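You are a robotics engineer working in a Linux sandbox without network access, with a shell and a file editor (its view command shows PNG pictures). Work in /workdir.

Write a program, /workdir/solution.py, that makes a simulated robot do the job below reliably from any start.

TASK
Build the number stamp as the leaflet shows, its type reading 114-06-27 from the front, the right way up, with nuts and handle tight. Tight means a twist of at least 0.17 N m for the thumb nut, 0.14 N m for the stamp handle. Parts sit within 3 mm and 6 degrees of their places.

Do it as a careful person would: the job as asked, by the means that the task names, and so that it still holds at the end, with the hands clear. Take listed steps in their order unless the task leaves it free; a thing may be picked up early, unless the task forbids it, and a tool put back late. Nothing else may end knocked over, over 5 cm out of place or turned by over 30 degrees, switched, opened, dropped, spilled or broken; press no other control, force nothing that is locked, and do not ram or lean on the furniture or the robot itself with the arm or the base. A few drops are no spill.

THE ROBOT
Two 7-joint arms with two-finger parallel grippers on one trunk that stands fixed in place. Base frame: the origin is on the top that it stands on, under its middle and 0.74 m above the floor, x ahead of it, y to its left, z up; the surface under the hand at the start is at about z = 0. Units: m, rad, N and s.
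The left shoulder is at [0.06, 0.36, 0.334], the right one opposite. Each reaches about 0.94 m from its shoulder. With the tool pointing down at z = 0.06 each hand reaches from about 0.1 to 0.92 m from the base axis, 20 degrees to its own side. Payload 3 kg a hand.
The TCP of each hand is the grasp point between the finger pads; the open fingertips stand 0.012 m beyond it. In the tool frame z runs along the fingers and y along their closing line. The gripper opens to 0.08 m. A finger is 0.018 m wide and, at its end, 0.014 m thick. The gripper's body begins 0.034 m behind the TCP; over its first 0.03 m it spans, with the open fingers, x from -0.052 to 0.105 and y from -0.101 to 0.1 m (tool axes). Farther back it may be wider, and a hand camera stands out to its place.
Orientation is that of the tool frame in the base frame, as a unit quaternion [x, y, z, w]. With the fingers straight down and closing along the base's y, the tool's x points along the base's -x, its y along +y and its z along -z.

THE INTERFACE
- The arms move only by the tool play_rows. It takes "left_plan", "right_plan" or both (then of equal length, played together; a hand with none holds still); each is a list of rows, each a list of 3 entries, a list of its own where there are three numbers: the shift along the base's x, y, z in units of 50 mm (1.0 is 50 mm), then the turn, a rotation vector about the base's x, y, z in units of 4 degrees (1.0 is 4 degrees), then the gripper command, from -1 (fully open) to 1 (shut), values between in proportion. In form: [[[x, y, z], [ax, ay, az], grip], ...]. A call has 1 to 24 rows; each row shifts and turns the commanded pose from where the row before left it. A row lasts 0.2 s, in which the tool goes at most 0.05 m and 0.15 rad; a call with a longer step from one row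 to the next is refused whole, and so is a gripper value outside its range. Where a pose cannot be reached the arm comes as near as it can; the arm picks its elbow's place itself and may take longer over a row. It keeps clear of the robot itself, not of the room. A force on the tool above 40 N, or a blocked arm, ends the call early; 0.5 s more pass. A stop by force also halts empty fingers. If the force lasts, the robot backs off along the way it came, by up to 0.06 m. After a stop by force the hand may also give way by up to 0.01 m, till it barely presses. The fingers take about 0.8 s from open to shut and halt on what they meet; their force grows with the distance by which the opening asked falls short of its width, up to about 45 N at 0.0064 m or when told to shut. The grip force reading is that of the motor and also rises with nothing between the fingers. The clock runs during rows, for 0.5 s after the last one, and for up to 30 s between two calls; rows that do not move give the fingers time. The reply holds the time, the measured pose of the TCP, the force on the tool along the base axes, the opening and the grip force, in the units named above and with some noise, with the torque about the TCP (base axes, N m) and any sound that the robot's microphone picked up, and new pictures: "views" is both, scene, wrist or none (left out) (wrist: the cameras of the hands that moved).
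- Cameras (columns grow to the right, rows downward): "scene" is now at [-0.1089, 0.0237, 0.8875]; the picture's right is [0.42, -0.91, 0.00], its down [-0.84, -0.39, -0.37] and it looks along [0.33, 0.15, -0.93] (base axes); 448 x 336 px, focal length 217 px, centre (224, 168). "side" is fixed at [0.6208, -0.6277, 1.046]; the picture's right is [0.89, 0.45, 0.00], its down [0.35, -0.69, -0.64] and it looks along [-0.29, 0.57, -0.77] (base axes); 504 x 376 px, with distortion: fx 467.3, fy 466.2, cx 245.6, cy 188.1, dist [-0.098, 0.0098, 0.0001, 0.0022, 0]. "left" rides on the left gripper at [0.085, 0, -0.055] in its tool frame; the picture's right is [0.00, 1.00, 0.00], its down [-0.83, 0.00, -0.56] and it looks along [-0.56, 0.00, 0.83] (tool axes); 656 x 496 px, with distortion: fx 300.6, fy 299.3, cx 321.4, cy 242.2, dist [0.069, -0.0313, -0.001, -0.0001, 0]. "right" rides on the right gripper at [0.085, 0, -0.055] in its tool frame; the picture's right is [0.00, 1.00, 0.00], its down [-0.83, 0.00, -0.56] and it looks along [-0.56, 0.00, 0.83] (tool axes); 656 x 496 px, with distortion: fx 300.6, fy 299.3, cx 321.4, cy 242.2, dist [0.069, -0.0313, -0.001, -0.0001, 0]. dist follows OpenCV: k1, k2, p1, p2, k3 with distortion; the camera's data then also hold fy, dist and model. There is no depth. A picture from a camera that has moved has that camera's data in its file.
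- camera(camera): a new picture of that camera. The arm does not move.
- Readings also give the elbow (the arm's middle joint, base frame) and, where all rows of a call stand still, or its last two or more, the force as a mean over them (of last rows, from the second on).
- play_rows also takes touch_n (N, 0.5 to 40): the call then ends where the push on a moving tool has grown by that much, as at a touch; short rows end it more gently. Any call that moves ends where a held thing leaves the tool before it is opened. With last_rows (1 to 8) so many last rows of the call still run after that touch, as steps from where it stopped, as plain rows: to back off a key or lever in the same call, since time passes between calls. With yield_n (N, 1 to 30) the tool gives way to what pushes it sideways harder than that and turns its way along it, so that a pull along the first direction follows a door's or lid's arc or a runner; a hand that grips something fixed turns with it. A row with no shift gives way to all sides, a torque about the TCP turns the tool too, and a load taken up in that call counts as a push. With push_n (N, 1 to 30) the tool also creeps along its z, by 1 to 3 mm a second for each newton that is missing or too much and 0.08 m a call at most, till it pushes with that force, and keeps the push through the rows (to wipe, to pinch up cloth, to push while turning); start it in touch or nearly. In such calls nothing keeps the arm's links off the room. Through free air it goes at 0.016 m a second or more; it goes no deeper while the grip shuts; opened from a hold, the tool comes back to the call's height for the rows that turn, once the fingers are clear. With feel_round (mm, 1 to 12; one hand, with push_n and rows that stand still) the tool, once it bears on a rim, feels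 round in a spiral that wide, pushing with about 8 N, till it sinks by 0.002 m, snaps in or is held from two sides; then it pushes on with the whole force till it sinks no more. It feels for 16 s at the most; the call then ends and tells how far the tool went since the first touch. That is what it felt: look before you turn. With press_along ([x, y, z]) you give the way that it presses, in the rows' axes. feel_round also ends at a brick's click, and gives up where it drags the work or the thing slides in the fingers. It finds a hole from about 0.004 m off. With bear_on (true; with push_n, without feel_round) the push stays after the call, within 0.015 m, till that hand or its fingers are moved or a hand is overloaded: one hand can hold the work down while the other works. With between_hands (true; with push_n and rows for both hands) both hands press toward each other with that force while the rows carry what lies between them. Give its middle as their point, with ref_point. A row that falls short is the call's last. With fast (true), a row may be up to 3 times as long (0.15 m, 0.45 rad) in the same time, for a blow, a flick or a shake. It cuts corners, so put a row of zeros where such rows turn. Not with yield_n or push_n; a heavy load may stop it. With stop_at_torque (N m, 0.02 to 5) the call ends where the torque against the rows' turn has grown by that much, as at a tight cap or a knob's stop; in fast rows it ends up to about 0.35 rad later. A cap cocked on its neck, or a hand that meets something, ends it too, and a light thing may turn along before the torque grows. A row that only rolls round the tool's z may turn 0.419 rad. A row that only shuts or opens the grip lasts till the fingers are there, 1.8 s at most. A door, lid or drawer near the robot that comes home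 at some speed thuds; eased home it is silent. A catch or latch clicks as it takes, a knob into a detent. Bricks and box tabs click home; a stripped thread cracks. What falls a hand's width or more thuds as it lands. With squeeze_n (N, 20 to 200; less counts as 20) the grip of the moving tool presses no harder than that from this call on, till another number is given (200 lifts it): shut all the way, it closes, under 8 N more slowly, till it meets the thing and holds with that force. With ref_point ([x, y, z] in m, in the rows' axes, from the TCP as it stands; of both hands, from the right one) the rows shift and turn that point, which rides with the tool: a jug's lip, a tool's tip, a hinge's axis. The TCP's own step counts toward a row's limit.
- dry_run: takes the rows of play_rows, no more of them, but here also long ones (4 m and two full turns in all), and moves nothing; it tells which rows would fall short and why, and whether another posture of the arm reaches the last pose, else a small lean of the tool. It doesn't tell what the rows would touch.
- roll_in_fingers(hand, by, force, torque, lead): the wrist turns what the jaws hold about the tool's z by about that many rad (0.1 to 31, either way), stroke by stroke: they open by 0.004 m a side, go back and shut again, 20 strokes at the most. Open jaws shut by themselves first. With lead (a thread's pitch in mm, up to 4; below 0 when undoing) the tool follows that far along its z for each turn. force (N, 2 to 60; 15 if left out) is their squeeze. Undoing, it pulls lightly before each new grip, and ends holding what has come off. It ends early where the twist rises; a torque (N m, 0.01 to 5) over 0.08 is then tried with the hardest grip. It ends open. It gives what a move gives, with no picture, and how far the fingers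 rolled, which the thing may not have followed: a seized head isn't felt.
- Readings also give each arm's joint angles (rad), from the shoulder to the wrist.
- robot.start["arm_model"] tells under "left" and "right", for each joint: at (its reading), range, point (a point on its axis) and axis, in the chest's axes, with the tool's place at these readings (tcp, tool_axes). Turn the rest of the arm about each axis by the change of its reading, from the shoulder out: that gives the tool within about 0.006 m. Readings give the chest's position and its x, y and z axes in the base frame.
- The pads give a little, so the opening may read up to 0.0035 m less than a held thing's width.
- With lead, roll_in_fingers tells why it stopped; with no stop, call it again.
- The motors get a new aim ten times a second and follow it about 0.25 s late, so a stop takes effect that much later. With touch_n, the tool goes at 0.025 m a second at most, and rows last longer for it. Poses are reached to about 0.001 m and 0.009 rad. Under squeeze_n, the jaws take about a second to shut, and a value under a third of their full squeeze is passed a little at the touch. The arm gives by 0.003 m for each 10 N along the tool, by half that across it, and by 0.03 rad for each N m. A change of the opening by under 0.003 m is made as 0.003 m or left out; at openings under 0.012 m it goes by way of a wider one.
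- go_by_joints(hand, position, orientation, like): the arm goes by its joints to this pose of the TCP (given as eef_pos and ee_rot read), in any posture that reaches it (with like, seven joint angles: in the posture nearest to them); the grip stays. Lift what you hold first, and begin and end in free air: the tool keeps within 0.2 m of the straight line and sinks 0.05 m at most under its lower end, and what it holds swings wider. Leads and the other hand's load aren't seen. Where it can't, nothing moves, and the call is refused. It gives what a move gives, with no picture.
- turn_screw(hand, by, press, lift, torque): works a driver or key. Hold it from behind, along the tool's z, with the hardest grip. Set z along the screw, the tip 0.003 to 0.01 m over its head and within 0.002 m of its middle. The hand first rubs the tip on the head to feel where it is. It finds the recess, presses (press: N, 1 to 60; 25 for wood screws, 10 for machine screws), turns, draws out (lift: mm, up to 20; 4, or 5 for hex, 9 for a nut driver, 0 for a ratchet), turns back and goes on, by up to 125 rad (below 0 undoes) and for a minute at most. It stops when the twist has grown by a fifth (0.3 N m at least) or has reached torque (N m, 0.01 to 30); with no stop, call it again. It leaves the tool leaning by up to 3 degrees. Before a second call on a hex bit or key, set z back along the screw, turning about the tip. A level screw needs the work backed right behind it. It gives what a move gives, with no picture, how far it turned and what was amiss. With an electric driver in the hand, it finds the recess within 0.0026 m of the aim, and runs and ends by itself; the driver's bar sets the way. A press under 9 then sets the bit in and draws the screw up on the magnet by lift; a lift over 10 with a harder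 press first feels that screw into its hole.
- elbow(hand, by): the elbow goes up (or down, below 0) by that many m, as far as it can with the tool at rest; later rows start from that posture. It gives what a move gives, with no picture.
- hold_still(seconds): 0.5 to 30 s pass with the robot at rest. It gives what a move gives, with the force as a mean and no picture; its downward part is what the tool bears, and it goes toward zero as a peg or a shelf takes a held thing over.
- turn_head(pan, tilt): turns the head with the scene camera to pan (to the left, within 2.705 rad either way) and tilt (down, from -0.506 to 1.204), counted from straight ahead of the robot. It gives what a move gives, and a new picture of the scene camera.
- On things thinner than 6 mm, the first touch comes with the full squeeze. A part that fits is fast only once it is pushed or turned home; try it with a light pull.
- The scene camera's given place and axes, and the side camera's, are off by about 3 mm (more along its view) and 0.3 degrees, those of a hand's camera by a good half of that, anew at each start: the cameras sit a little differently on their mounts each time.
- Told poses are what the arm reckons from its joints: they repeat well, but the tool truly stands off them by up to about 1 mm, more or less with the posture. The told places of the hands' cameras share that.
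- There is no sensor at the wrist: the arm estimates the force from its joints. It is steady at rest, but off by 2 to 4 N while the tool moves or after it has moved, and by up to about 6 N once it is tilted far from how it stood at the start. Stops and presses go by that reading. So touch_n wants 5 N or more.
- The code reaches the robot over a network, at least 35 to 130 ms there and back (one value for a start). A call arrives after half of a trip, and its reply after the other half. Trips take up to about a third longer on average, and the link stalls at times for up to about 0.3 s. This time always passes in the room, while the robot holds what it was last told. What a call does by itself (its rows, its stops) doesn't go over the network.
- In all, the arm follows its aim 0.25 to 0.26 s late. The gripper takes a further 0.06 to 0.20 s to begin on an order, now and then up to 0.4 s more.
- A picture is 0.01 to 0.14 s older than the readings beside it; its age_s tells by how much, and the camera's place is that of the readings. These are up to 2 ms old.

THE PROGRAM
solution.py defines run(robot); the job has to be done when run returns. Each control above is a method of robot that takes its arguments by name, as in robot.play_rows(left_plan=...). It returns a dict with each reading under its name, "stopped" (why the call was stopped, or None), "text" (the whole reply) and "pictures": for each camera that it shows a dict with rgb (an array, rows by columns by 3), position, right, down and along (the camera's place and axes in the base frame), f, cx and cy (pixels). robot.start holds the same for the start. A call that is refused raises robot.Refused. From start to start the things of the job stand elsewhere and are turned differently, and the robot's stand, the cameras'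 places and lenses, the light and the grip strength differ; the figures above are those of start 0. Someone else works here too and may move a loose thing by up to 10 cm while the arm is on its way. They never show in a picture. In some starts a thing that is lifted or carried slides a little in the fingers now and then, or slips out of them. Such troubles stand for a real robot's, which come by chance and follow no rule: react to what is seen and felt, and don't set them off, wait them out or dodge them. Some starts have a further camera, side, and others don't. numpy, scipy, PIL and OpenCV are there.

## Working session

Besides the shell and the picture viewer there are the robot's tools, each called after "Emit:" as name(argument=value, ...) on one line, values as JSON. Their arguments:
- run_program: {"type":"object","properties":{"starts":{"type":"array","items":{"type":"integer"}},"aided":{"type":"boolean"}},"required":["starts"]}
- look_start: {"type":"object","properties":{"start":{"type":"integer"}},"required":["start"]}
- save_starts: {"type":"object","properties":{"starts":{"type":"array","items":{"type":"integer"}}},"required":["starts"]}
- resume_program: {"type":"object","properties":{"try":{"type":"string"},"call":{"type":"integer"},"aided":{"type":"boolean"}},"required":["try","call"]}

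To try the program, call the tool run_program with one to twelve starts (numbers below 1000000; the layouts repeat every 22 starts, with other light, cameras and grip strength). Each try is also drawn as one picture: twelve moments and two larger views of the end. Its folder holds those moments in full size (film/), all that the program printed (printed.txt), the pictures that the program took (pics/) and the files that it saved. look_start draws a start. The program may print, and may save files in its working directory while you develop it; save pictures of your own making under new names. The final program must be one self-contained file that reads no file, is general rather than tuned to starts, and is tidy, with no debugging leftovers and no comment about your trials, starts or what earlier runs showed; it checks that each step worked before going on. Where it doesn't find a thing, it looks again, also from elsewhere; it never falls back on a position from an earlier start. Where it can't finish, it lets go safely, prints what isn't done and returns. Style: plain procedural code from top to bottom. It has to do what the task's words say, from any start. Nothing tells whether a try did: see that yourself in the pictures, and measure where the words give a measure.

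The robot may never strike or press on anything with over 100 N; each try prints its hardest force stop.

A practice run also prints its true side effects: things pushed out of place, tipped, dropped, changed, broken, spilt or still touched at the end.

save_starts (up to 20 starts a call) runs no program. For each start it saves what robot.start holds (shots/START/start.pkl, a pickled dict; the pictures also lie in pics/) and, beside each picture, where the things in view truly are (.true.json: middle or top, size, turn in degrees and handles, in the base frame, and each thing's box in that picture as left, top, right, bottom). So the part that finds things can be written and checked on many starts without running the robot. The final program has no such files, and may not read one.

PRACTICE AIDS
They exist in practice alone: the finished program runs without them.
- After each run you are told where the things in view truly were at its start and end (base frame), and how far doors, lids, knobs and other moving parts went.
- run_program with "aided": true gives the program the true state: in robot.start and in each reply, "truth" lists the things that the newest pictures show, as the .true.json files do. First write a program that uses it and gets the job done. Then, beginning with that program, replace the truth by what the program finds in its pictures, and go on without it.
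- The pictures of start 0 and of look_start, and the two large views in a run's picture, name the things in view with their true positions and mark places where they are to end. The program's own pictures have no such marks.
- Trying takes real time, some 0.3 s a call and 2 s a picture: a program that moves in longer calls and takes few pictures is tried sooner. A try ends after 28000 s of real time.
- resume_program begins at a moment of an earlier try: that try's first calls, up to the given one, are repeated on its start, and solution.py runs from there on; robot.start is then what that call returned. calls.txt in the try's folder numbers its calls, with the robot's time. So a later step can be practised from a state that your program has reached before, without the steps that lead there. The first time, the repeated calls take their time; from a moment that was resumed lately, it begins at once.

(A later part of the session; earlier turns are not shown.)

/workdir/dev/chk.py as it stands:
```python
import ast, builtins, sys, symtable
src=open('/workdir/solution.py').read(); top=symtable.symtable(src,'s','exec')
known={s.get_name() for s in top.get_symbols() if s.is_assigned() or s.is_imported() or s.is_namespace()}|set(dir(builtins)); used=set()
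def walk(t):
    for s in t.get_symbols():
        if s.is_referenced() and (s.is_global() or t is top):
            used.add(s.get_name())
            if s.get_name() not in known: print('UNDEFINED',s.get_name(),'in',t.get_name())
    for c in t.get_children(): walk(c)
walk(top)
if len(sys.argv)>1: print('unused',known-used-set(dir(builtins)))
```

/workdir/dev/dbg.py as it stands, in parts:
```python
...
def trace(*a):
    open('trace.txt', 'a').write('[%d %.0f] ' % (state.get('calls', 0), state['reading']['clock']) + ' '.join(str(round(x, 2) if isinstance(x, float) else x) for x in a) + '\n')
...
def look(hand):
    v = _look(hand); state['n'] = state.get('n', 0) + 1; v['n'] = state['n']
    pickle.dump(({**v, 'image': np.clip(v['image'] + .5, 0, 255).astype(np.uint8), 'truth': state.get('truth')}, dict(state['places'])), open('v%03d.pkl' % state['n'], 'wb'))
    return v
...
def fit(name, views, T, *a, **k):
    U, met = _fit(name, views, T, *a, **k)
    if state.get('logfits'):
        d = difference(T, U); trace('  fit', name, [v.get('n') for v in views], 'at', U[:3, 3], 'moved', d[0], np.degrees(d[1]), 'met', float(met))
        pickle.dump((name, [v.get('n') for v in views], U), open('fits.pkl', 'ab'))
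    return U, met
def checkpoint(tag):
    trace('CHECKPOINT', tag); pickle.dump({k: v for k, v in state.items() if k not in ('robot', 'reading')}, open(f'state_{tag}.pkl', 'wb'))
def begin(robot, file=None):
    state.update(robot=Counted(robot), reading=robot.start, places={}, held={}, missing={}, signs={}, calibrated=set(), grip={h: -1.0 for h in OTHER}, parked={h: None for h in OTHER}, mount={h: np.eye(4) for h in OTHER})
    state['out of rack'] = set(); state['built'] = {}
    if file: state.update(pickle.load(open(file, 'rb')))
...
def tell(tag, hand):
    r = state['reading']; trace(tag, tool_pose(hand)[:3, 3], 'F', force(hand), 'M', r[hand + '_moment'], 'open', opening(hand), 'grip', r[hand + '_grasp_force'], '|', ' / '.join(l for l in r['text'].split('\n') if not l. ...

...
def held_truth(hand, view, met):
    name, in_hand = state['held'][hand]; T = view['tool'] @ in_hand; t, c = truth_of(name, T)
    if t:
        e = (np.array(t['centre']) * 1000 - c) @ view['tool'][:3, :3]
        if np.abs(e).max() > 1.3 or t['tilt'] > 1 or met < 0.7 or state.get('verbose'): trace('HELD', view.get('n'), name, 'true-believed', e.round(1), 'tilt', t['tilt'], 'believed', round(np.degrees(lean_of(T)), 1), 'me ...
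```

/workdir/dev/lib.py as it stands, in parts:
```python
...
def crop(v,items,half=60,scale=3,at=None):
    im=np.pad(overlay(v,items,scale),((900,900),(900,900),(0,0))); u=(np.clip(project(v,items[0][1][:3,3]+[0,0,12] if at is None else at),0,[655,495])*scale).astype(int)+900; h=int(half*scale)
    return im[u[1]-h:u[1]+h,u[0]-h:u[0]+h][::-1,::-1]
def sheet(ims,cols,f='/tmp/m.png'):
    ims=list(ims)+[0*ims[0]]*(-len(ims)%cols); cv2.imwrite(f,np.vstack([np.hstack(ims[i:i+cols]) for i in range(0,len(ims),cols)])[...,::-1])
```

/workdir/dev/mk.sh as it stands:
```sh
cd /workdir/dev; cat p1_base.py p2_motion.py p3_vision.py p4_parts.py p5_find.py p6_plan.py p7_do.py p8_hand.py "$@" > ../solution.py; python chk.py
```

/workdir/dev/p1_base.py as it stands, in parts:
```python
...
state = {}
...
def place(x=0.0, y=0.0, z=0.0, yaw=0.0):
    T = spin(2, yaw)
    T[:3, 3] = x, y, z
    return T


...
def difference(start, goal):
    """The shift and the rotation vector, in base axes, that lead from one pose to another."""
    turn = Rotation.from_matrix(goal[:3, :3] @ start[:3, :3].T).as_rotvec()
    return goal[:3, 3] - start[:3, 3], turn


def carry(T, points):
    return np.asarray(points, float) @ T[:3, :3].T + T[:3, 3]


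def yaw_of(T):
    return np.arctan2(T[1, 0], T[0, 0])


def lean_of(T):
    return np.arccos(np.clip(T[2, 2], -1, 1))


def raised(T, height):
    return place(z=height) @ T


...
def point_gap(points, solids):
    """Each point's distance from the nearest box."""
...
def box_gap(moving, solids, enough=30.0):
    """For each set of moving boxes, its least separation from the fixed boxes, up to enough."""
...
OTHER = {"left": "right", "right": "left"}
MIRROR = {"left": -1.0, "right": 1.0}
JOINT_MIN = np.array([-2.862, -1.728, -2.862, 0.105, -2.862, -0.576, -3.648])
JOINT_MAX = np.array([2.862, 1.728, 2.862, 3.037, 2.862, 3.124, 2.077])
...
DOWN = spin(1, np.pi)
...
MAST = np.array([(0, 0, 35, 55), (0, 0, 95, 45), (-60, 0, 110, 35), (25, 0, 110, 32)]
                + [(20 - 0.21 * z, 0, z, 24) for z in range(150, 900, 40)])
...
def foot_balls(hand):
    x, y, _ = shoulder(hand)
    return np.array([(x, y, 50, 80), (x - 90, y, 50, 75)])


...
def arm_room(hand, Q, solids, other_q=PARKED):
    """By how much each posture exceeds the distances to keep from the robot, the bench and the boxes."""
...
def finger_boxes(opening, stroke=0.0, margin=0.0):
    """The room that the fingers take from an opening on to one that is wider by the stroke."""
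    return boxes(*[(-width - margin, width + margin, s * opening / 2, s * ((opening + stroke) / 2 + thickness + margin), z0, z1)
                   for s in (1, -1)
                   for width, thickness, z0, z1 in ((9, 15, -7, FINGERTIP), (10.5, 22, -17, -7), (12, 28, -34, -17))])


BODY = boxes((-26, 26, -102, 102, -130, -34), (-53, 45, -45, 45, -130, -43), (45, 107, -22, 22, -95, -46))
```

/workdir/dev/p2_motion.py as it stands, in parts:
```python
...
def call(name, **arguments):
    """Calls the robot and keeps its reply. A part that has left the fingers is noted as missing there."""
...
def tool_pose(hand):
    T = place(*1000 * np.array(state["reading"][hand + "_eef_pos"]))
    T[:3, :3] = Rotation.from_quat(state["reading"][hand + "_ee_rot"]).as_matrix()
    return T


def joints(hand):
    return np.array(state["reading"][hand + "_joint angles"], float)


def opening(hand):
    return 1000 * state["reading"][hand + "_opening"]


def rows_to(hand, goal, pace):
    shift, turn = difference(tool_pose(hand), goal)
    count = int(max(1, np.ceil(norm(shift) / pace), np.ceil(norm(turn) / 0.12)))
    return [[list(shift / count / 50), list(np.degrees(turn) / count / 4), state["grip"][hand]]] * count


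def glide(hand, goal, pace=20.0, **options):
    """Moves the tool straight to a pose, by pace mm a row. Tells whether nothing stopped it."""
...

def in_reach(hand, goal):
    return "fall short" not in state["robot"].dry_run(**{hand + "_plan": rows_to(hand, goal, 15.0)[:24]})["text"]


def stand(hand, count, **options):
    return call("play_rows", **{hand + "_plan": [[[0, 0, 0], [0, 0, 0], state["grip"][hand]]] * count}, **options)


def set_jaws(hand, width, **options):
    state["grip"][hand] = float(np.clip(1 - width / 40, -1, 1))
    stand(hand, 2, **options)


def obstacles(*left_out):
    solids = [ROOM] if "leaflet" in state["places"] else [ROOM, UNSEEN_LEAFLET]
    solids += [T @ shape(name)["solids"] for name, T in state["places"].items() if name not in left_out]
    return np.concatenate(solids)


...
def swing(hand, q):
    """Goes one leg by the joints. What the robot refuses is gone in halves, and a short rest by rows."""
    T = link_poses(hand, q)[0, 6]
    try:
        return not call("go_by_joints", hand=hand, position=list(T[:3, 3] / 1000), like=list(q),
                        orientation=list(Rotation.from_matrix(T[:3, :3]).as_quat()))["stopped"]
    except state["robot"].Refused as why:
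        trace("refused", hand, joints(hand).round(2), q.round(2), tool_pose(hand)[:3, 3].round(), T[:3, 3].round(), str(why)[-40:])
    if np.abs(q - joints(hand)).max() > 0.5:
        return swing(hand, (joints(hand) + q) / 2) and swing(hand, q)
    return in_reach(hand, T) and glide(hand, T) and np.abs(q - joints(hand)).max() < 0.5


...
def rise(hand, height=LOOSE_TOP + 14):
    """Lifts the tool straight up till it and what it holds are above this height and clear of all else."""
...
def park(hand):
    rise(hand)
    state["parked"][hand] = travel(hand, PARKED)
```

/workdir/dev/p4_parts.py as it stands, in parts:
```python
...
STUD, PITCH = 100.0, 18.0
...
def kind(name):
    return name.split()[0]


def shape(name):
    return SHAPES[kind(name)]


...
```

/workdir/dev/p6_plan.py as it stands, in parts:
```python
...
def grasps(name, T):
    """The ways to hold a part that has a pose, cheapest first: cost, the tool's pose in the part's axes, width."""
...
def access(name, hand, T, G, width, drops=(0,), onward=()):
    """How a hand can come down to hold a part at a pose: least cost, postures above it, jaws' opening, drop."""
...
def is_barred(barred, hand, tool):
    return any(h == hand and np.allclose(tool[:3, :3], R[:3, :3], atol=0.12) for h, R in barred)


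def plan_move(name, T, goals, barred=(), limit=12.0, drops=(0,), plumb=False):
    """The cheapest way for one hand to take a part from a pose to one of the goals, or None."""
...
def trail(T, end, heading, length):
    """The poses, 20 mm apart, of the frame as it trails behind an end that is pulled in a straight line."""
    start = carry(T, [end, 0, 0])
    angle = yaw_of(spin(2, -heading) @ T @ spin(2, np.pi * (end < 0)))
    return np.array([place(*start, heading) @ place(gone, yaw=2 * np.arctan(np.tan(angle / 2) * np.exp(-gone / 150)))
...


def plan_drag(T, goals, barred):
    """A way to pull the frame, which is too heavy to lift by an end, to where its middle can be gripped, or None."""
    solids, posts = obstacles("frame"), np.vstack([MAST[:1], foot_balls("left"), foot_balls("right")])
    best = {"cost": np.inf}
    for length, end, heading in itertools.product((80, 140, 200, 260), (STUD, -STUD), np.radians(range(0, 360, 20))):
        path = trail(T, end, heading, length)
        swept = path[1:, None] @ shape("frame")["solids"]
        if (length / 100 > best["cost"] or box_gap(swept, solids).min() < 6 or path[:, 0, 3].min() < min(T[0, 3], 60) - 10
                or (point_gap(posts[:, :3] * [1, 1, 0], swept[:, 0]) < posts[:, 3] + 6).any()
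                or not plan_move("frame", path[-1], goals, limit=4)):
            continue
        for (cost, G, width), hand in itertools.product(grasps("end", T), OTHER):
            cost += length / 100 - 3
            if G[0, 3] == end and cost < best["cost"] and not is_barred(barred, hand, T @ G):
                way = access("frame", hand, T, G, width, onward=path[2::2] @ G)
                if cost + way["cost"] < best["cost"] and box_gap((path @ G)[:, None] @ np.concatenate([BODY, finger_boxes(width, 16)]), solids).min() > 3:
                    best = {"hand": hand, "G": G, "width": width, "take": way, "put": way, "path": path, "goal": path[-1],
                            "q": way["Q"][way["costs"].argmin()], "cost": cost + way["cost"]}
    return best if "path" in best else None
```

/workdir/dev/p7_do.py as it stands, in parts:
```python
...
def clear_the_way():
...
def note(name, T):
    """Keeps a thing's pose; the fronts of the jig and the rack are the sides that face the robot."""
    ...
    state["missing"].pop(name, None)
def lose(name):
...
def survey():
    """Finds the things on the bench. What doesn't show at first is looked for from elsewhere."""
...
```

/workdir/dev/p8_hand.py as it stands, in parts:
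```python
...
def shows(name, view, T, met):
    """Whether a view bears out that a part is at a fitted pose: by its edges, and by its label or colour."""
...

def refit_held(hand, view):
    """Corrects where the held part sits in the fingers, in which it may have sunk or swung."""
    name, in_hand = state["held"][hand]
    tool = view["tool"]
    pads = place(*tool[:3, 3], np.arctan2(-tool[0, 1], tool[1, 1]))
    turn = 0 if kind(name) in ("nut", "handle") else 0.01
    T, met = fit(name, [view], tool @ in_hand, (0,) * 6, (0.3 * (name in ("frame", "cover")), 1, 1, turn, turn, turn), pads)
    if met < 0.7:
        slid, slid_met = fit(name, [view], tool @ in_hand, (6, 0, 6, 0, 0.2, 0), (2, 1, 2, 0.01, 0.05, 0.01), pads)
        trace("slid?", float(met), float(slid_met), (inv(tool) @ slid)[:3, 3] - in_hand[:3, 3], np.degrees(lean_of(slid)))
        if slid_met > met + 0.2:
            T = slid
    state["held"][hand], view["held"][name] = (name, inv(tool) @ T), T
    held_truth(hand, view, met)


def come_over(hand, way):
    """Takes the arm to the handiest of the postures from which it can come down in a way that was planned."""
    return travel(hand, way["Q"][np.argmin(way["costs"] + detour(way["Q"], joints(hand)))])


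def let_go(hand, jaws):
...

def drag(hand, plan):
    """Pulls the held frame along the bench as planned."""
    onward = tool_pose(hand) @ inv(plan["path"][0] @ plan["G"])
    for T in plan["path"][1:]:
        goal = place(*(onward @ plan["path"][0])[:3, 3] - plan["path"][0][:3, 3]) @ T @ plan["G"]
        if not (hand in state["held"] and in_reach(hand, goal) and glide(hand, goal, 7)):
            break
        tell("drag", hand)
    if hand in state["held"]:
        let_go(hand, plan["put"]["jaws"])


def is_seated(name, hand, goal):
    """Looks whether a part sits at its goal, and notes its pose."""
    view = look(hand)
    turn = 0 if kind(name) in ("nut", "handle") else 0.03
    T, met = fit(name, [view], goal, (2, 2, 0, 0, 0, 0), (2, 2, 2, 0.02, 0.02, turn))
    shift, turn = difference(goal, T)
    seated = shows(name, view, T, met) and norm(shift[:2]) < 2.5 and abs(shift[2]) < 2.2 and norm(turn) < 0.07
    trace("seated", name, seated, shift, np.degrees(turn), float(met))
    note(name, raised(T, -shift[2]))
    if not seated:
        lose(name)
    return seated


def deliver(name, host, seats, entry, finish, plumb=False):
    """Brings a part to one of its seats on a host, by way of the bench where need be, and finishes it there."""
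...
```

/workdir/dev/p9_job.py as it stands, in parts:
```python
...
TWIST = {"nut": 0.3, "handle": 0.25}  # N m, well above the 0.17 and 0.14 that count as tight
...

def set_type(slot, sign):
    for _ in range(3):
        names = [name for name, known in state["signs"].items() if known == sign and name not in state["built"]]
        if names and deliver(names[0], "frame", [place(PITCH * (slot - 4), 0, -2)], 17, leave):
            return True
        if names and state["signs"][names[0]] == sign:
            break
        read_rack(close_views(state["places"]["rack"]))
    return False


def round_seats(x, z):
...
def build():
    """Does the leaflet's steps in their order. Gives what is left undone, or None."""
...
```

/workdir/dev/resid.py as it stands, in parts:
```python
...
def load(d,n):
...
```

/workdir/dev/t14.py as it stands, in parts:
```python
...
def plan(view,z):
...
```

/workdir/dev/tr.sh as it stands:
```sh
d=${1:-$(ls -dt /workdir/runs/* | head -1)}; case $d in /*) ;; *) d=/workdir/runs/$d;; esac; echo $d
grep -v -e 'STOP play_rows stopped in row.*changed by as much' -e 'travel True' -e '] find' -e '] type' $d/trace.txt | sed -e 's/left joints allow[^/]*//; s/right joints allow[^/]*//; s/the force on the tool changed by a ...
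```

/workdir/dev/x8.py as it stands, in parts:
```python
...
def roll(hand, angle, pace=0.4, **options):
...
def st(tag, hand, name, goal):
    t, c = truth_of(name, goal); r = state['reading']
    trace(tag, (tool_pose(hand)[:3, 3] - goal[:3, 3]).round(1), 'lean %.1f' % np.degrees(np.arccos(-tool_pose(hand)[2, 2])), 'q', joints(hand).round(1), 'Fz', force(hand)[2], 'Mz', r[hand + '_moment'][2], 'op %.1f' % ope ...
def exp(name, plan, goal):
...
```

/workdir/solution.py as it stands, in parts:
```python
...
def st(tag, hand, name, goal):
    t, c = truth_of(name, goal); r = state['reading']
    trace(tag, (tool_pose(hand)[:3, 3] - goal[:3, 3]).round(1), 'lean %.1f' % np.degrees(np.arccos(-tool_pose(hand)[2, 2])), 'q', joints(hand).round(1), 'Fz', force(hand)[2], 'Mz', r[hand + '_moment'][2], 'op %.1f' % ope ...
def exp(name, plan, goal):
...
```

```bash
cd /workdir/dev && cat vw.py lib.py top.py
```

```text
from lib import *
# vw.py rundir cols half scale n n n ... : views with the fits drawn
d='/workdir/runs/'+sys.argv[1]; cols=int(sys.argv[2]); half=int(sys.argv[3]); sc=float(sys.argv[4])
fits=[]
if os.path.exists(d+'/fits.pkl'):
    f=open(d+'/fits.pkl','rb')
    while True:
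        try: fits.append(pickle.load(f))
        except EOFError: break
ims=[]
for n in map(int,sys.argv[5:]):
    v,state['places']=pickle.load(open(d+'/v%03d.pkl'%n,'rb'))
    items=list({a:(a,U) for a,ns,U in fits if n in ns}.values())
    im=overlay(v,items,sc)[::-1,::-1] if not half else crop(v,items,half,sc,at=carry(v['tool'],[0,0,18]))
    im=im.copy(); cv2.putText(im,str(n),(5,20),0,.7,(255,255,0),2); ims.append(im)
sheet(ims,cols)
import glob, pickle, json, os, time, sys
for _f in ['p1_base','p2_motion','p3_vision','p4_parts','p5_find','p6_plan','p7_do','p8_hand']:
    if os.path.exists(f'/workdir/dev/{_f}.py'): exec(compile(open(f'/workdir/dev/{_f}.py').read(), _f, 'exec'))
np.set_printoptions(precision=2,suppress=True,linewidth=200)
def trace(*a): pass
def rundir(n): return sorted(glob.glob(f'/workdir/runs/008_start{n}')+glob.glob(f'/workdir/runs/009_start{n}')+glob.glob(f'/workdir/runs/010_start{n}'))[-1]
def pics(n,kind=''): return [pickle.load(open(f,'rb')) for f in sorted(glob.glob(rundir(n)+f'/snap_*{kind}*.pkl'))]
def mk(p): return make_view(p['hand'],p,p['tool'],p['opening'],p['q'])
def truth(n):
    out={}
    ts=[t for p in pics(n) for t in p['truth'] or []]
    for f in glob.glob(f'/workdir/shots/{n}/pics/*.true.json'): ts+=json.load(open(f))['things']
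    for t in ts:
        c=np.array(t['centre'])*1000
        if not any(norm(c-np.array(u['centre'])*1000)<5 for u in out.get(t['name'],[])): out.setdefault(t['name'],[]).append(t)
    return out
state.update(mount={h:np.eye(4) for h in OTHER},places={},held={},missing={},signs={})
def calib(n):
    f=f'/tmp/mount{n}.pkl'
    if not os.path.exists(f):
        P=pics(n)[:11]; pickle.dump({P[i]['hand']:camera_mount([mk(p) for p in P[i:i+3]])[0] for i in (0,6)},open(f,'wb'))
    state['mount']=pickle.load(open(f,'rb'))
def true_pose(t,kind_):
    c=np.array(t['centre'])*1000; T=place(c[0],c[1],t['foot_top_z'][0]*1000,np.radians(t['yaw']))
    return T@place(y=7) if kind_=='frame' else T
def overlay(v,items,scale=3):
    im=cv2.resize(np.clip(v['image'],0,255).astype(np.uint8),None,fx=scale,fy=scale,interpolation=cv2.INTER_CUBIC)
    for name,T in items:
        for u in project(v,carry(T,edges_in_sight(name)(v,T)[:,:3])): cv2.circle(im,(int((u[0]+.5)*scale),int((u[1]+.5)*scale)),1,(0,255,255),-1)
    return im
def crop(v,items,half=60,scale=3,at=None):
    im=np.pad(overlay(v,items,scale),((900,900),(900,900),(0,0))); u=(np.clip(project(v,items[0][1][:3,3]+[0,0,12] if at is None else at),0,[655,495])*scale).astype(int)+900; h=int(half*scale)
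    return im[u[1]-h:u[1]+h,u[0]-h:u[0]+h][::-1,::-1]
def sheet(ims,cols,f='/tmp/m.png'):
    ims=list(ims)+[0*ims[0]]*(-len(ims)%cols); cv2.imwrite(f,np.vstack([np.hstack(ims[i:i+cols]) for i in range(0,len(ims),cols)])[...,::-1])
from lib import *
def topview(P,s=1.0,title=''):
    im=np.full((int(620*s),int(1100*s),3),235,np.uint8)
    px=lambda p:np.int32(np.stack([(550-p[...,1])*s,(590-p[...,0])*s],-1))
    for b in [MAST[0],MAST[2],MAST[3],*foot_balls('left'),*foot_balls('right')]: cv2.circle(im,tuple(map(int,px(b[:2]))),int(b[3]*s),(150,150,150),1)
    for k,T in P.items():
        for c in corners(T@shape(k)['solids']): cv2.polylines(im,[cv2.convexHull(px(c))],True,{'cover':(0,150,255),'frame':(200,150,0),'handle':(255,0,0)}.get(k,(0,0,0)),1)
    cv2.putText(im,title,(5,20),0,.7,(0,0,255),2); return im
if __name__=='__main__':
    sheet([topview(pickle.load(open(f'/tmp/places{n}.pkl','rb'))[0],.7,n) for n in sys.argv[1:]],2)
```

```bash
cd /workdir/dev && cat > t36.py <<'E'
from lib import *
d='/workdir/runs/024_start2'
ims=[]
for n,name in ((33,'nut'),(34,'nut'),(35,'nut'),(36,'nut'),(37,'nut'),(41,'nut'),(42,'nut'),(47,'handle'),(48,'handle')):
    v,P=pickle.load(open(d+'/v%03d.pkl'%n,'rb')); state['places']={}
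    ts=[t for t in v['truth'] if name in t['name']]; t=min(ts,key=lambda t:norm(np.array(t['centre'])*1000-v['tool'][:3,3]))
    T=place(*np.array(t['centre'])*1000)@place(z=-7.5 if name=='nut' else -18); v['held']={}
    print(n,t, (inv(v['tool'])@T)[:3,3])
    ims.append(crop(v,[],55,4,at=T[:3,3]+[0,0,10 if name=='nut' else 22]))
sheet(ims,3)
E
python t36.py
```

```text
33 {'name': 'thumb nut', 'centre': [0.399, -0.074, 0.008], 'size': [0.023, 0.023, 0.015], 'yaw': -82.0, 'tilt': 0, 'foot_top_z': [0.0, 0.015]} [ 0.37  1.17 31.6 ]
34 {'name': 'thumb nut', 'centre': [0.399, -0.074, 0.008], 'size': [0.023, 0.023, 0.015], 'yaw': -82.0, 'tilt': 0, 'foot_top_z': [0.0, 0.015]} [ 0.81 -0.09 13.51]
35 {'name': 'thumb nut', 'centre': [0.245, 0.2, 0.1], 'size': [0.023, 0.023, 0.015], 'yaw': -91.0, 'tilt': 1, 'foot_top_z': [0.093, 0.108]} [ 0.42 -0.05 14.  ]
36 {'name': 'thumb nut', 'centre': [0.244, 0.199, 0.081], 'size': [0.023, 0.023, 0.015], 'yaw': -92.0, 'tilt': 2, 'foot_top_z': [0.073, 0.088]} [ 0.41 -0.29 13.29]
37 {'name': 'thumb nut', 'centre': [0.245, 0.199, 0.065], 'size': [0.023, 0.023, 0.015], 'yaw': 116.0, 'tilt': 0, 'foot_top_z': [0.057, 0.072]} [-0.45 -0.58 42.6 ]
41 {'name': 'thumb nut', 'centre': [0.245, -0.001, 0.1], 'size': [0.023, 0.023, 0.015], 'yaw': -117.0, 'tilt': 0, 'foot_top_z': [0.092, 0.107]} [-0.78  0.29 13.3 ]
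42 {'name': 'thumb nut', 'centre': [0.242, 0.001, 0.083], 'size': [0.023, 0.023, 0.015], 'yaw': -117.0, 'tilt': 0, 'foot_top_z': [0.075, 0.091]} [-0.94 -0.06 13.8 ]
47 {'name': 'stamp handle', 'centre': [0.246, 0.1, 0.113], 'size': [0.03, 0.03, 0.036], 'yaw': 32.0, 'tilt': 1, 'foot_top_z': [0.095, 0.131]} [ 0.58  0.01 28.4 ]
48 {'name': 'stamp handle', 'centre': [0.245, 0.1, 0.094], 'size': [0.03, 0.03, 0.036], 'yaw': 32.0, 'tilt': 0, 'foot_top_z': [0.076, 0.112]} [ 0.68 -0.41 27.61]
```

View /tmp/m.png

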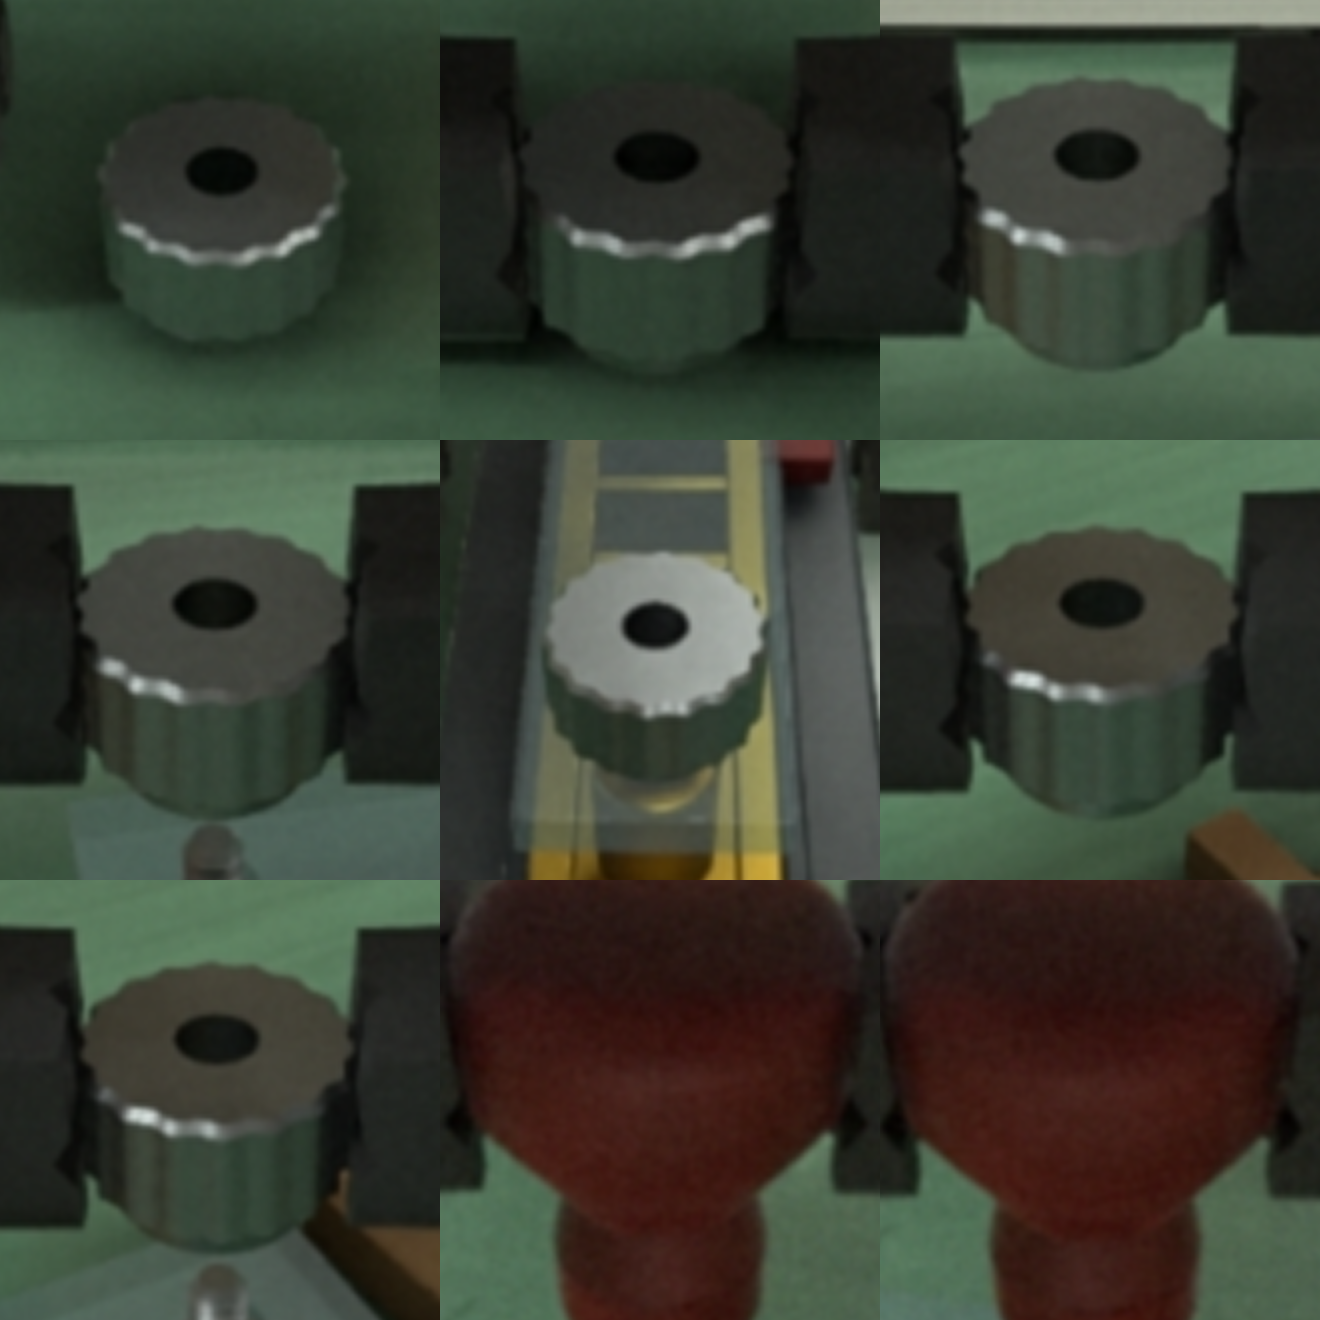

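```bash
cd /workdir/dev && sed -n '/^def free_roll/,/^def exp/p' x8.py | head -n -1 > xs.py && sed -i 's/np.arccos(-tool_pose(hand)\[2, 2\])/lean_of(tool_pose(hand) @ DOWN)/' xs.py && cat > x10.py <<'E'
def run(robot):
    begin(robot); hand='right'; state['grip'][hand]=1-opening(hand)/40; state['places']['leaflet']=place(900,0)
    goal=place(245,200,62); name='nut 1'
    stand(hand,2); T0=tool_pose(hand); st('start',hand,name,goal)
    roll(hand,-3); roll(hand,0.3); stand(hand,3); st('base',hand,name,goal)
    set_jaws(hand,0,squeeze_n=200); stand(hand,3); st('shut',hand,name,goal)
    for k in range(14):
        roll(hand,0.1); st('step',hand,name,goal)
    stand(hand,5); st('rest',hand,name,goal)
    set_jaws(hand,31); stand(hand,3); st('open',hand,name,goal)
    for tq in (0.2,0.3,0.5,1.0):
        call('roll_in_fingers',hand=hand,by=3,force=15,torque=tq,lead=1.0); tell('rif %.1f'%tq,hand); st('  ',hand,name,goal)
        state['grip'][hand]=1-opening(hand)/40
        glide(hand, place(*T0[:3,3], yaw_of(tool_pose(hand) @ DOWN)) @ DOWN, 3)
E
sh mk.sh p9_job.py dbg.py xs.py x10.py; sed -n '158,166p' /workdir/runs/024_start2/calls.txt | cut -c1-150; grep -n ' 24[6-9]\.' /workdir/runs/024_start2/calls.txt | cut -c1-150
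```

```text
158 240.4 s play_rows
159 242.3 s play_rows
160 246.9 s play_rows
161 248.1 s play_rows
162 251.1 s play_rows
163 251.9 s play_rows
164 254.0 s play_rows
165 255.2 s play_rows
166 256.1 s play_rows
160:160 246.9 s play_rows
161:161 248.1 s play_rows
```

Emit:
resume_program(try="024_start2", call=161, aided=true)

```text
start 2: the program ran to its end; ended at 344 s after 31 calls; force stops 0; side effects: none; picture: runs/025_start2/film.png
truly, at the start (base frame, m): stamp frame middle [0.142, -0.084, 0.023], turned -106.0 degrees; number type middle [0.268, 0.413, 0.023], turned -89.0 degrees; number type middle [0.324, 0.368, 0.023], turned -89.0 degrees; number type middle [0.213, 0.32, 0.023], turned -89.0 degrees; dash type middle [0.323, 0.46, 0.023], turned -89.0 degrees; number type middle [0.211, 0.458, 0.023], turned -89.0 degrees; number type middle [0.269, 0.321, 0.023], turned -89.0 degrees; dash type middle [0.213, 0.366, 0.023], turned -89.0 degrees; number type middle [0.324, 0.414, 0.023], turned -89.0 degrees; number type middle [0.267, 0.459, 0.023], turned -89.0 degrees; stamp cover middle [0.294, -0.071, 0.02], turned -102.0 degrees; thumb nut middle [0.399, -0.074, 0.008], turned -82.0 degrees; thumb nut middle [0.489, -0.128, 0.008], turned -87.0 degrees; stamp handle middle [0.248, -0.327, 0.018], turned 42.0 degrees; stamp leaflet middle [0.559, 0.206, 0.133], turned -100.0 degrees; spare type middle [0.268, 0.367, 0.023], turned -89.0 degrees
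truly, at the end (base frame, m): stamp frame middle [0.238, 0.1, 0.04], turned -90.0 degrees; number type middle [0.268, 0.413, 0.023], turned -89.0 degrees; number type middle [0.324, 0.368, 0.023], turned -89.0 degrees; number type middle [0.213, 0.32, 0.023], turned -89.0 degrees; dash type middle [0.323, 0.46, 0.023], turned -89.0 degrees; number type middle [0.211, 0.458, 0.023], turned -89.0 degrees; number type middle [0.269, 0.321, 0.023], turned -89.0 degrees; dash type middle [0.213, 0.366, 0.023], turned -89.0 degrees; number type middle [0.324, 0.414, 0.023], turned -89.0 degrees; number type middle [0.267, 0.459, 0.023], turned -89.0 degrees; stamp cover middle [0.245, 0.099, 0.059], turned -90.0 degrees; thumb nut middle [0.245, 0.2, 0.065], turned 109.0 degrees; thumb nut middle [0.489, -0.128, 0.008], turned -87.0 degrees; spare type middle [0.325, 0.322, 0.023], turned -89.0 degrees; spare type middle [0.268, 0.367, 0.023], turned -89.0 degrees; type rack middle [0.268, 0.39, 0.008], turned -89.0 degrees
```

```bash
cd /workdir/dev && sh tr.sh 025_start2 | sed -e 's/ q \[[^]]*\]//' | cut -c1-260
```

```text
/workdir/runs/025_start2
[1 241] start [0.9 -0.2 7.6] lean 0.2 Fz 1.2 Mz 0.07 op 31.2 g 0.1 | [0.246, 0.2, 0.065] 129.0 0 []
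[4 244] base [0.7 0.1 7.8] lean 0.3 Fz 2.0 Mz -0.03 op 31.2 g 0.1 | [0.246, 0.2, 0.065] 129.0 0 []
[6 247] shut [0.6 0.1 7.8] lean 0.1 Fz 2.3 Mz -0.05 op 22.4 g 28.9 | [0.246, 0.2, 0.065] 129.0 0 []
[7 248] step [0.7 0. 7.7] lean 0.0 Fz 2.4 Mz 0.14 op 22.0 g 29.0 | [0.246, 0.2, 0.065] 129.0 0 []
[8 248] step [0.7 -0.1 7.7] lean 0.0 Fz 1.1 Mz 0.14 op 22.0 g 29.4 | [0.246, 0.2, 0.065] 129.0 0 []
[9 249] step [0.7 0. 7.8] lean 0.3 Fz 3.0 Mz 0.3 op 22.0 g 28.9 | [0.246, 0.2, 0.065] 129.0 0 []
[10 250] step [0.7 -0.2 7.8] lean 0.3 Fz 0.8 Mz 0.14 op 22.0 g 29.1 | [0.246, 0.2, 0.065] 129.0 0 []
[11 251] step [0.6 -0.1 7.7] lean 0.3 Fz 1.6 Mz 0.21 op 22.4 g 29.1 | [0.246, 0.2, 0.065] 128.0 0 []
[12 252] step [0.7 -0.1 7.8] lean 0.3 Fz 2.1 Mz 0.11 op 22.0 g 28.6 | [0.246, 0.2, 0.065] 128.0 0 []
[13 252] step [0.6 -0.2 7.7] lean 0.2 Fz 2.4 Mz 0.17 op 22.0 g 28.3 | [0.246, 0.2, 0.065] 128.0 0 []
[14 253] step [0.6 -0.2 7.7] lean 0.2 Fz 1.4 Mz 0.39 op 22.0 g 29.2 | [0.246, 0.2, 0.065] 128.0 0 []
[15 254] step [0.7 -0.3 7.8] lean 0.3 Fz 1.8 Mz 0.25 op 22.0 g 28.8 | [0.246, 0.2, 0.065] 128.0 0 []
[16 255] step [0.5 -0.4 7.7] lean 0.3 Fz 1.4 Mz 0.14 op 22.4 g 28.7 | [0.246, 0.2, 0.065] 128.0 0 []
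[17 255] step [0.5 0.2 7.7] lean 0.3 Fz 2.6 Mz 0.02 op 22.4 g 28.7 | [0.246, 0.2, 0.065] 128.0 0 []
[18 256] step [0.5 0.2 7.7] lean 0.3 Fz 3.0 Mz -0.01 op 22.0 g 29.2 | [0.246, 0.2, 0.065] 128.0 0 []
[19 257] step [0.5 0.2 7.7] lean 0.3 Fz 1.1 Mz 0.25 op 22.0 g 28.7 | [0.246, 0.2, 0.065] 128.0 0 []
[20 258] step [0.5 0.2 7.7] lean 0.4 Fz 0.3 Mz 0.2 op 22.0 g 28.9 | [0.246, 0.2, 0.065] 128.0 0 []
[21 259] rest [0.5 0.1 7.7] lean 0.4 Fz 1.3 Mz 0.11 op 22.0 g 28.4 | [0.246, 0.2, 0.065] 128.0 0 []
[23 262] open [0.5 0.1 7.6] lean 0.3 Fz 0.5 Mz 0.01 op 31.2 g 0.2 | [0.246, 0.2, 0.065] 128.0 0 []
[24 262] STOP roll_in_fingers the twist at the wrist rose to the torque asked for
[24 285] rif 0.2 [245. 200.6 69.4] F [0.3 1.5 1.2] M [-0.08, 0.06, -0.05] open 35.2 grip 0.1 | fingers rolled: 1.414 / strokes: 4 / stopped: the twist at the wrist rose to the torque asked for
[24 285] [0. 0.6 7.4] lean 0.1 Fz 1.2 Mz -0.05 op 35.2 g 0.1 | [0.246, 0.2, 0.064] 124.0 0 []
[26 296] rif 0.3 [245.6 199.5 70.7] F [0.5 0.8 0.8] M [-0.07, 0.05, -0.02] open 34.4 grip 0.0 | fingers rolled: 3.002 / strokes: 2
[26 296] [0.6 -0.5 8.7] lean 0.2 Fz 0.8 Mz -0.02 op 34.4 g 0.0 | [0.246, 0.199, 0.064] 112.0 0 []
[28 320] rif 0.5 [246.2 199. 69.6] F [-1. 1.3 1.2] M [-0.16, -0.24, 0.14] open 36.0 grip 0.1 | fingers rolled: 3.002 / strokes: 3
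[28 320] [1.2 -1. 7.6] lean 0.2 Fz 1.2 Mz 0.14 op 36.0 g 0.1 | [0.245, 0.199, 0.065] 110.0 0 []
[30 344] rif 1.0 [246. 199.4 69.3] F [-0.9 1.3 0.5] M [0.01, -0.11, -0.03] open 34.4 grip 0.1 | fingers rolled: 3.002 / strokes: 3
[30 344] [1. -0.6 7.3] lean 0.3 Fz 0.5 Mz -0.03 op 34.4 g 0.1 | [0.245, 0.2, 0.065] 109.0 0 []
```

```bash
cd /workdir/dev && python - <<'E'
import re
s=open('p8_hand.py').read()
old=s[s.index('def refit_held'):s.index('def come_over')]
new='''def refit_held(hand, view):
    """Corrects where the held part sits in the fingers, in which it may have sunk or swung."""
    name, in_hand = state["held"][hand]
    tool = view["tool"]
    pads = place(*tool[:3, 3], np.arctan2(-tool[0, 1], tool[1, 1]))
    turn, long = 0.01 * (kind(name) not in ("nut", "handle")), name in ("frame", "cover")
    T, met = fit(name, [view], tool @ in_hand, (0,) * 6, (0.3 * long, 1, 1, turn, turn, turn), pads)
    if met < 0.7:
        slid, slid_met = fit(name, [view], tool @ in_hand, (6 * long, 0, 7, 0, 20 * turn, 0), (2 * long, 1, 2, turn, 5 * turn, turn), pads)
        trace("slid?", float(met), float(slid_met), (inv(tool) @ slid)[:3, 3] - in_hand[:3, 3], np.degrees(lean_of(slid)))
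        if slid_met > met + 0.2:
            T = slid
    state["held"][hand], view["held"][name] = (name, inv(tool) @ T), T
    held_truth(hand, view, met)


'''
s=s.replace(old,new)
old=s[s.index('def drag'):s.index('def is_seated')]
new='''def drag(hand, plan):
    """Pulls the held frame along the bench as planned."""
    offset = place(*difference(plan["path"][0] @ plan["G"], tool_pose(hand))[0])
    for goal in offset @ plan["path"][1:] @ plan["G"]:
        if not (hand in state["held"] and in_reach(hand, rows_to(hand, goal, 7)) and glide(hand, goal, 7)):
            break
    if hand in state["held"]:
        let_go(hand, plan["put"]["jaws"])


'''
s=s.replace(old,new)
open('p8_hand.py','w').write(s)

s=open('p2_motion.py').read()
s=s.replace('''def in_reach(hand, goal):
    return "fall short" not in state["robot"].dry_run(**{hand + "_plan": rows_to(hand, goal, 15.0)[:24]})["text"]''','''def in_reach(hand, rows):
    return "fall short" not in state["robot"].dry_run(**{hand + "_plan": rows[:24]})["text"]''')
s=s.replace('return in_reach(hand, T) and glide','return in_reach(hand, rows_to(hand, T, 20)) and glide')
open('p2_motion.py','w').write(s)

s=open('p6_plan.py').read()
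old=s[s.index('def plan_drag'):]
new='''def plan_drag(T, goals, barred):
    """A way to pull the frame, which is too heavy to lift by an end, to where its middle can be gripped, or None."""
    solids, posts = obstacles("frame"), np.vstack([MAST[:1], foot_balls("left"), foot_balls("right")])
    best = {"cost": np.inf}
    for length, end, heading in itertools.product((80, 140, 200, 260), (STUD, -STUD), np.radians(range(0, 360, 20))):
        path = trail(T, end, heading, length)
        swept = path[1:, None] @ shape("frame")["solids"]
        if (length / 200 > best["cost"] or box_gap(swept, solids).min() < 6 or path[:, 0, 3].min() < min(T[0, 3], 60) - 10
                or (point_gap(posts[:, :3] * [1, 1, 0], swept[:, 0]) < posts[:, 3] + 6).any()):
            continue
        onward = plan_move("frame", path[-1], goals, limit=min(4, best["cost"] - length / 200))
        for (cost, G, width), hand in itertools.product(grasps("end", T) if onward else [], OTHER):
            cost += length / 200 + onward["cost"] - 3
            if G[0, 3] == end and cost < best["cost"] and not is_barred(barred, hand, T @ G):
                way = access("frame", hand, T, G, width, onward=path[2::2] @ G)
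                moving = (path @ G)[:, None] @ np.concatenate([BODY, finger_boxes(width, 16)])
                if cost + way["cost"] < best["cost"] and box_gap(moving, solids).min() > 3:
                    best = {"hand": hand, "G": G, "width": width, "take": way, "put": way, "path": path, "goal": path[-1],
                            "q": way["Q"][way["costs"].argmin()], "cost": cost + way["cost"]}
    return best if "path" in best else None
'''
s=s.replace(old,new)
open('p6_plan.py','w').write(s)

s=open('p9_job.py').read()
old=s[s.index('TWIST ='):s.index('def set_type')]
new='''TWIST = {"nut": 0.2, "handle": 0.17}  # N m, a little over the 0.17 and 0.14 that count as tight
THREAD = 5.5  # how far a nut or the handle goes down its stud, at 1 mm a turn


def roll(hand, way):
    """Rolls the upright tool about its axis as far as the wrist has room, clockwise for way 1. Gives the angle."""
    Q = joints(hand) + np.outer(way * MIRROR[hand] * 0.4 * np.arange(1, 12), np.eye(7)[6])
    inside = np.where(way * MIRROR[hand] > 0, JOINT_MAX[6] - Q[:, 6], Q[:, 6] - JOINT_MIN[6]) > 0.3
    count = np.cumprod(inside & (arm_room(hand, Q, obstacles(), joints(OTHER[hand])) > -8)).sum()
    rows = [[[0, 0, 0], list(way * tool_pose(hand)[:3, 2] * np.degrees(0.4) / 4), state["grip"][hand]]] * count
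    while rows and not in_reach(hand, rows):
        rows = rows[:-2]
    return 0.4 * len(rows) if rows and not call("play_rows", **{hand + "_plan": rows})["stopped"] else 0.0


def regrip(hand, point, width):
    """Centres the open, upright jaws on a point and shuts them. Tells whether they meet a thing of this width."""
    glide(hand, place(*point, yaw_of(tool_pose(hand) @ DOWN)) @ DOWN, 4, touch_n=12)
    set_jaws(hand, 0)
    return abs(opening(hand) - width) < 3.5


def run_down(name, plan, home, angle):
    """Turns a gripped part by strokes till the jaws slip on it. Tells whether the wrist then feels it tight."""
    hand, turned = plan["hand"], 0.0
    for _ in range(40):
        turned += roll(hand, 1)
        st("stroke %.1f" % turned, hand, name, home)
        set_jaws(hand, plan["width"] + 8)
        roll(hand, -1)
        if not regrip(hand, carry(home, [0, 0, plan["G"][2, 3] + max(0.5, THREAD - 1 - turned / 6)]), plan["width"]):
            return False
        if turned > angle:
            break
    stopped = call("roll_in_fingers", hand=hand, by=3, torque=TWIST[kind(name)], lead=1.0)["stopped"]
    st("checked %s" % stopped, hand, name, home)
    return "torque asked for" in (stopped or "")


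def screw_home(name, plan, goal):
    """Screws a part that is held on its stud down. Tells whether it is tight and lies on what it clamps."""
    hand, home, angle = plan["hand"], raised(goal, -THREAD), 48
    del state["held"][hand]
    note(name, home)
    st("contact", hand, name, home)
    roll(hand, -1)
    for _ in range(4):
        tight = run_down(name, plan, home, angle)
        set_jaws(hand, plan["put"]["jaws"])
        rise(hand)
        view = look(hand)
        T, met = fit(name, [view], raised(home, 3), (0, 0, 5, 0, 0, 0), (0.5, 0.5, 2, 0, 0, 0))
        gap = T[2, 3] - home[2, 3]
        trace("screwed", name, tight, float(gap), float(met), shows(name, view, T, met))
        if tight and gap < 2.5:
            return True
        if not regrip(hand, carry(home, [0, 0, plan["G"][2, 3] + 2]), plan["width"]):
            break
        angle = 8 + 7 * max(gap, 0)
    set_jaws(hand, plan["put"]["jaws"])
    lose(name)
    return False


'''
s=s.replace(old,new)
open('p9_job.py','w').write(s)
E
sed -n '/^def st/,$p' xs.py >> dbg.py; sed -i "s/'q', joints(hand).round(1), //" dbg.py
cat > x7.py <<'E'

def run(robot):
    begin(robot); state['tries'] = 4
    undone = build(); trace('RESULT', undone); print(undone)
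    for hand in OTHER: park(hand)
E
cat > x8.py <<'E'

def run(robot):
    begin(robot); P = state['places']; state['tries'] = 4; state['verbose'] = 1; clear_the_way(); survey()
    assert deliver('frame', 'jig', [place(z=17)], 7, leave); checkpoint('frame')
    assert deliver('cover', 'frame', [place(z=34), place(z=34, yaw=np.pi)], 13, leave); checkpoint('cover')
    state['tries'] = 1
    for name, x, z in (('nut 1', -100, 45), ('nut 2', 100, 45), ('handle', 0, 47.5)):
        trace('RESULT', name, deliver(name, 'frame', round_seats(x, z), 3, screw_home, True))
E
sh mk.sh p9_job.py dbg.py x8.py; tail -5 dbg.py; cat t35.py
```

```text
        e = (np.array(t['centre']) * 1000 - c) @ view['tool'][:3, :3]
        if np.abs(e).max() > 1.3 or t['tilt'] > 1 or met < 0.7 or state.get('verbose'): trace('HELD', view.get('n'), name, 'true-believed', e.round(1), 'tilt', t['tilt'], 'believed', round(np.degrees(lean_of(T)), 1), 'met', float(met))
def st(tag, hand, name, goal):
    t, c = truth_of(name, goal); r = state['reading']
    trace(tag, (tool_pose(hand)[:3, 3] - goal[:3, 3]).round(1), 'lean %.1f' % np.degrees(lean_of(tool_pose(hand) @ DOWN)), 'Fz', force(hand)[2], 'Mz', r[hand + '_moment'][2], 'op %.1f' % opening(hand), 'g', r[hand + '_grasp_force'], '|', t['centre'], t['yaw'], t['tilt'], [l for l in r['text'].split('\n') if 'sound' in l or 'short' in l or 'reach' in l or 'heard' in l])
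from lib import *
for n in map(int,sys.argv[1:]):
    P,state['bench'],_=pickle.load(open(f'/tmp/places{n}.pkl','rb')); state['places']=P; T=P['frame']; goals=[raised(P['jig'],17)]
    t0=time.time(); p=plan_move('frame',T,goals,limit=5.5); r=None
    if not p: r=plan_relay('frame',T,goals,(),False); t1=time.time(); p=plan_drag(T,goals,())
    print(n,bool(r),p and (p['hand'],round(p['cost'],1),p['G'][:3,3].round(),(T@p['G'])[:3,2].round(1),p['q'].round(1),p['goal'][:2,3].round(),round(np.degrees(yaw_of(p['goal']))),len(p.get('path',[]))),'%.0fs'%(time.time()-t0),flush=True)
```

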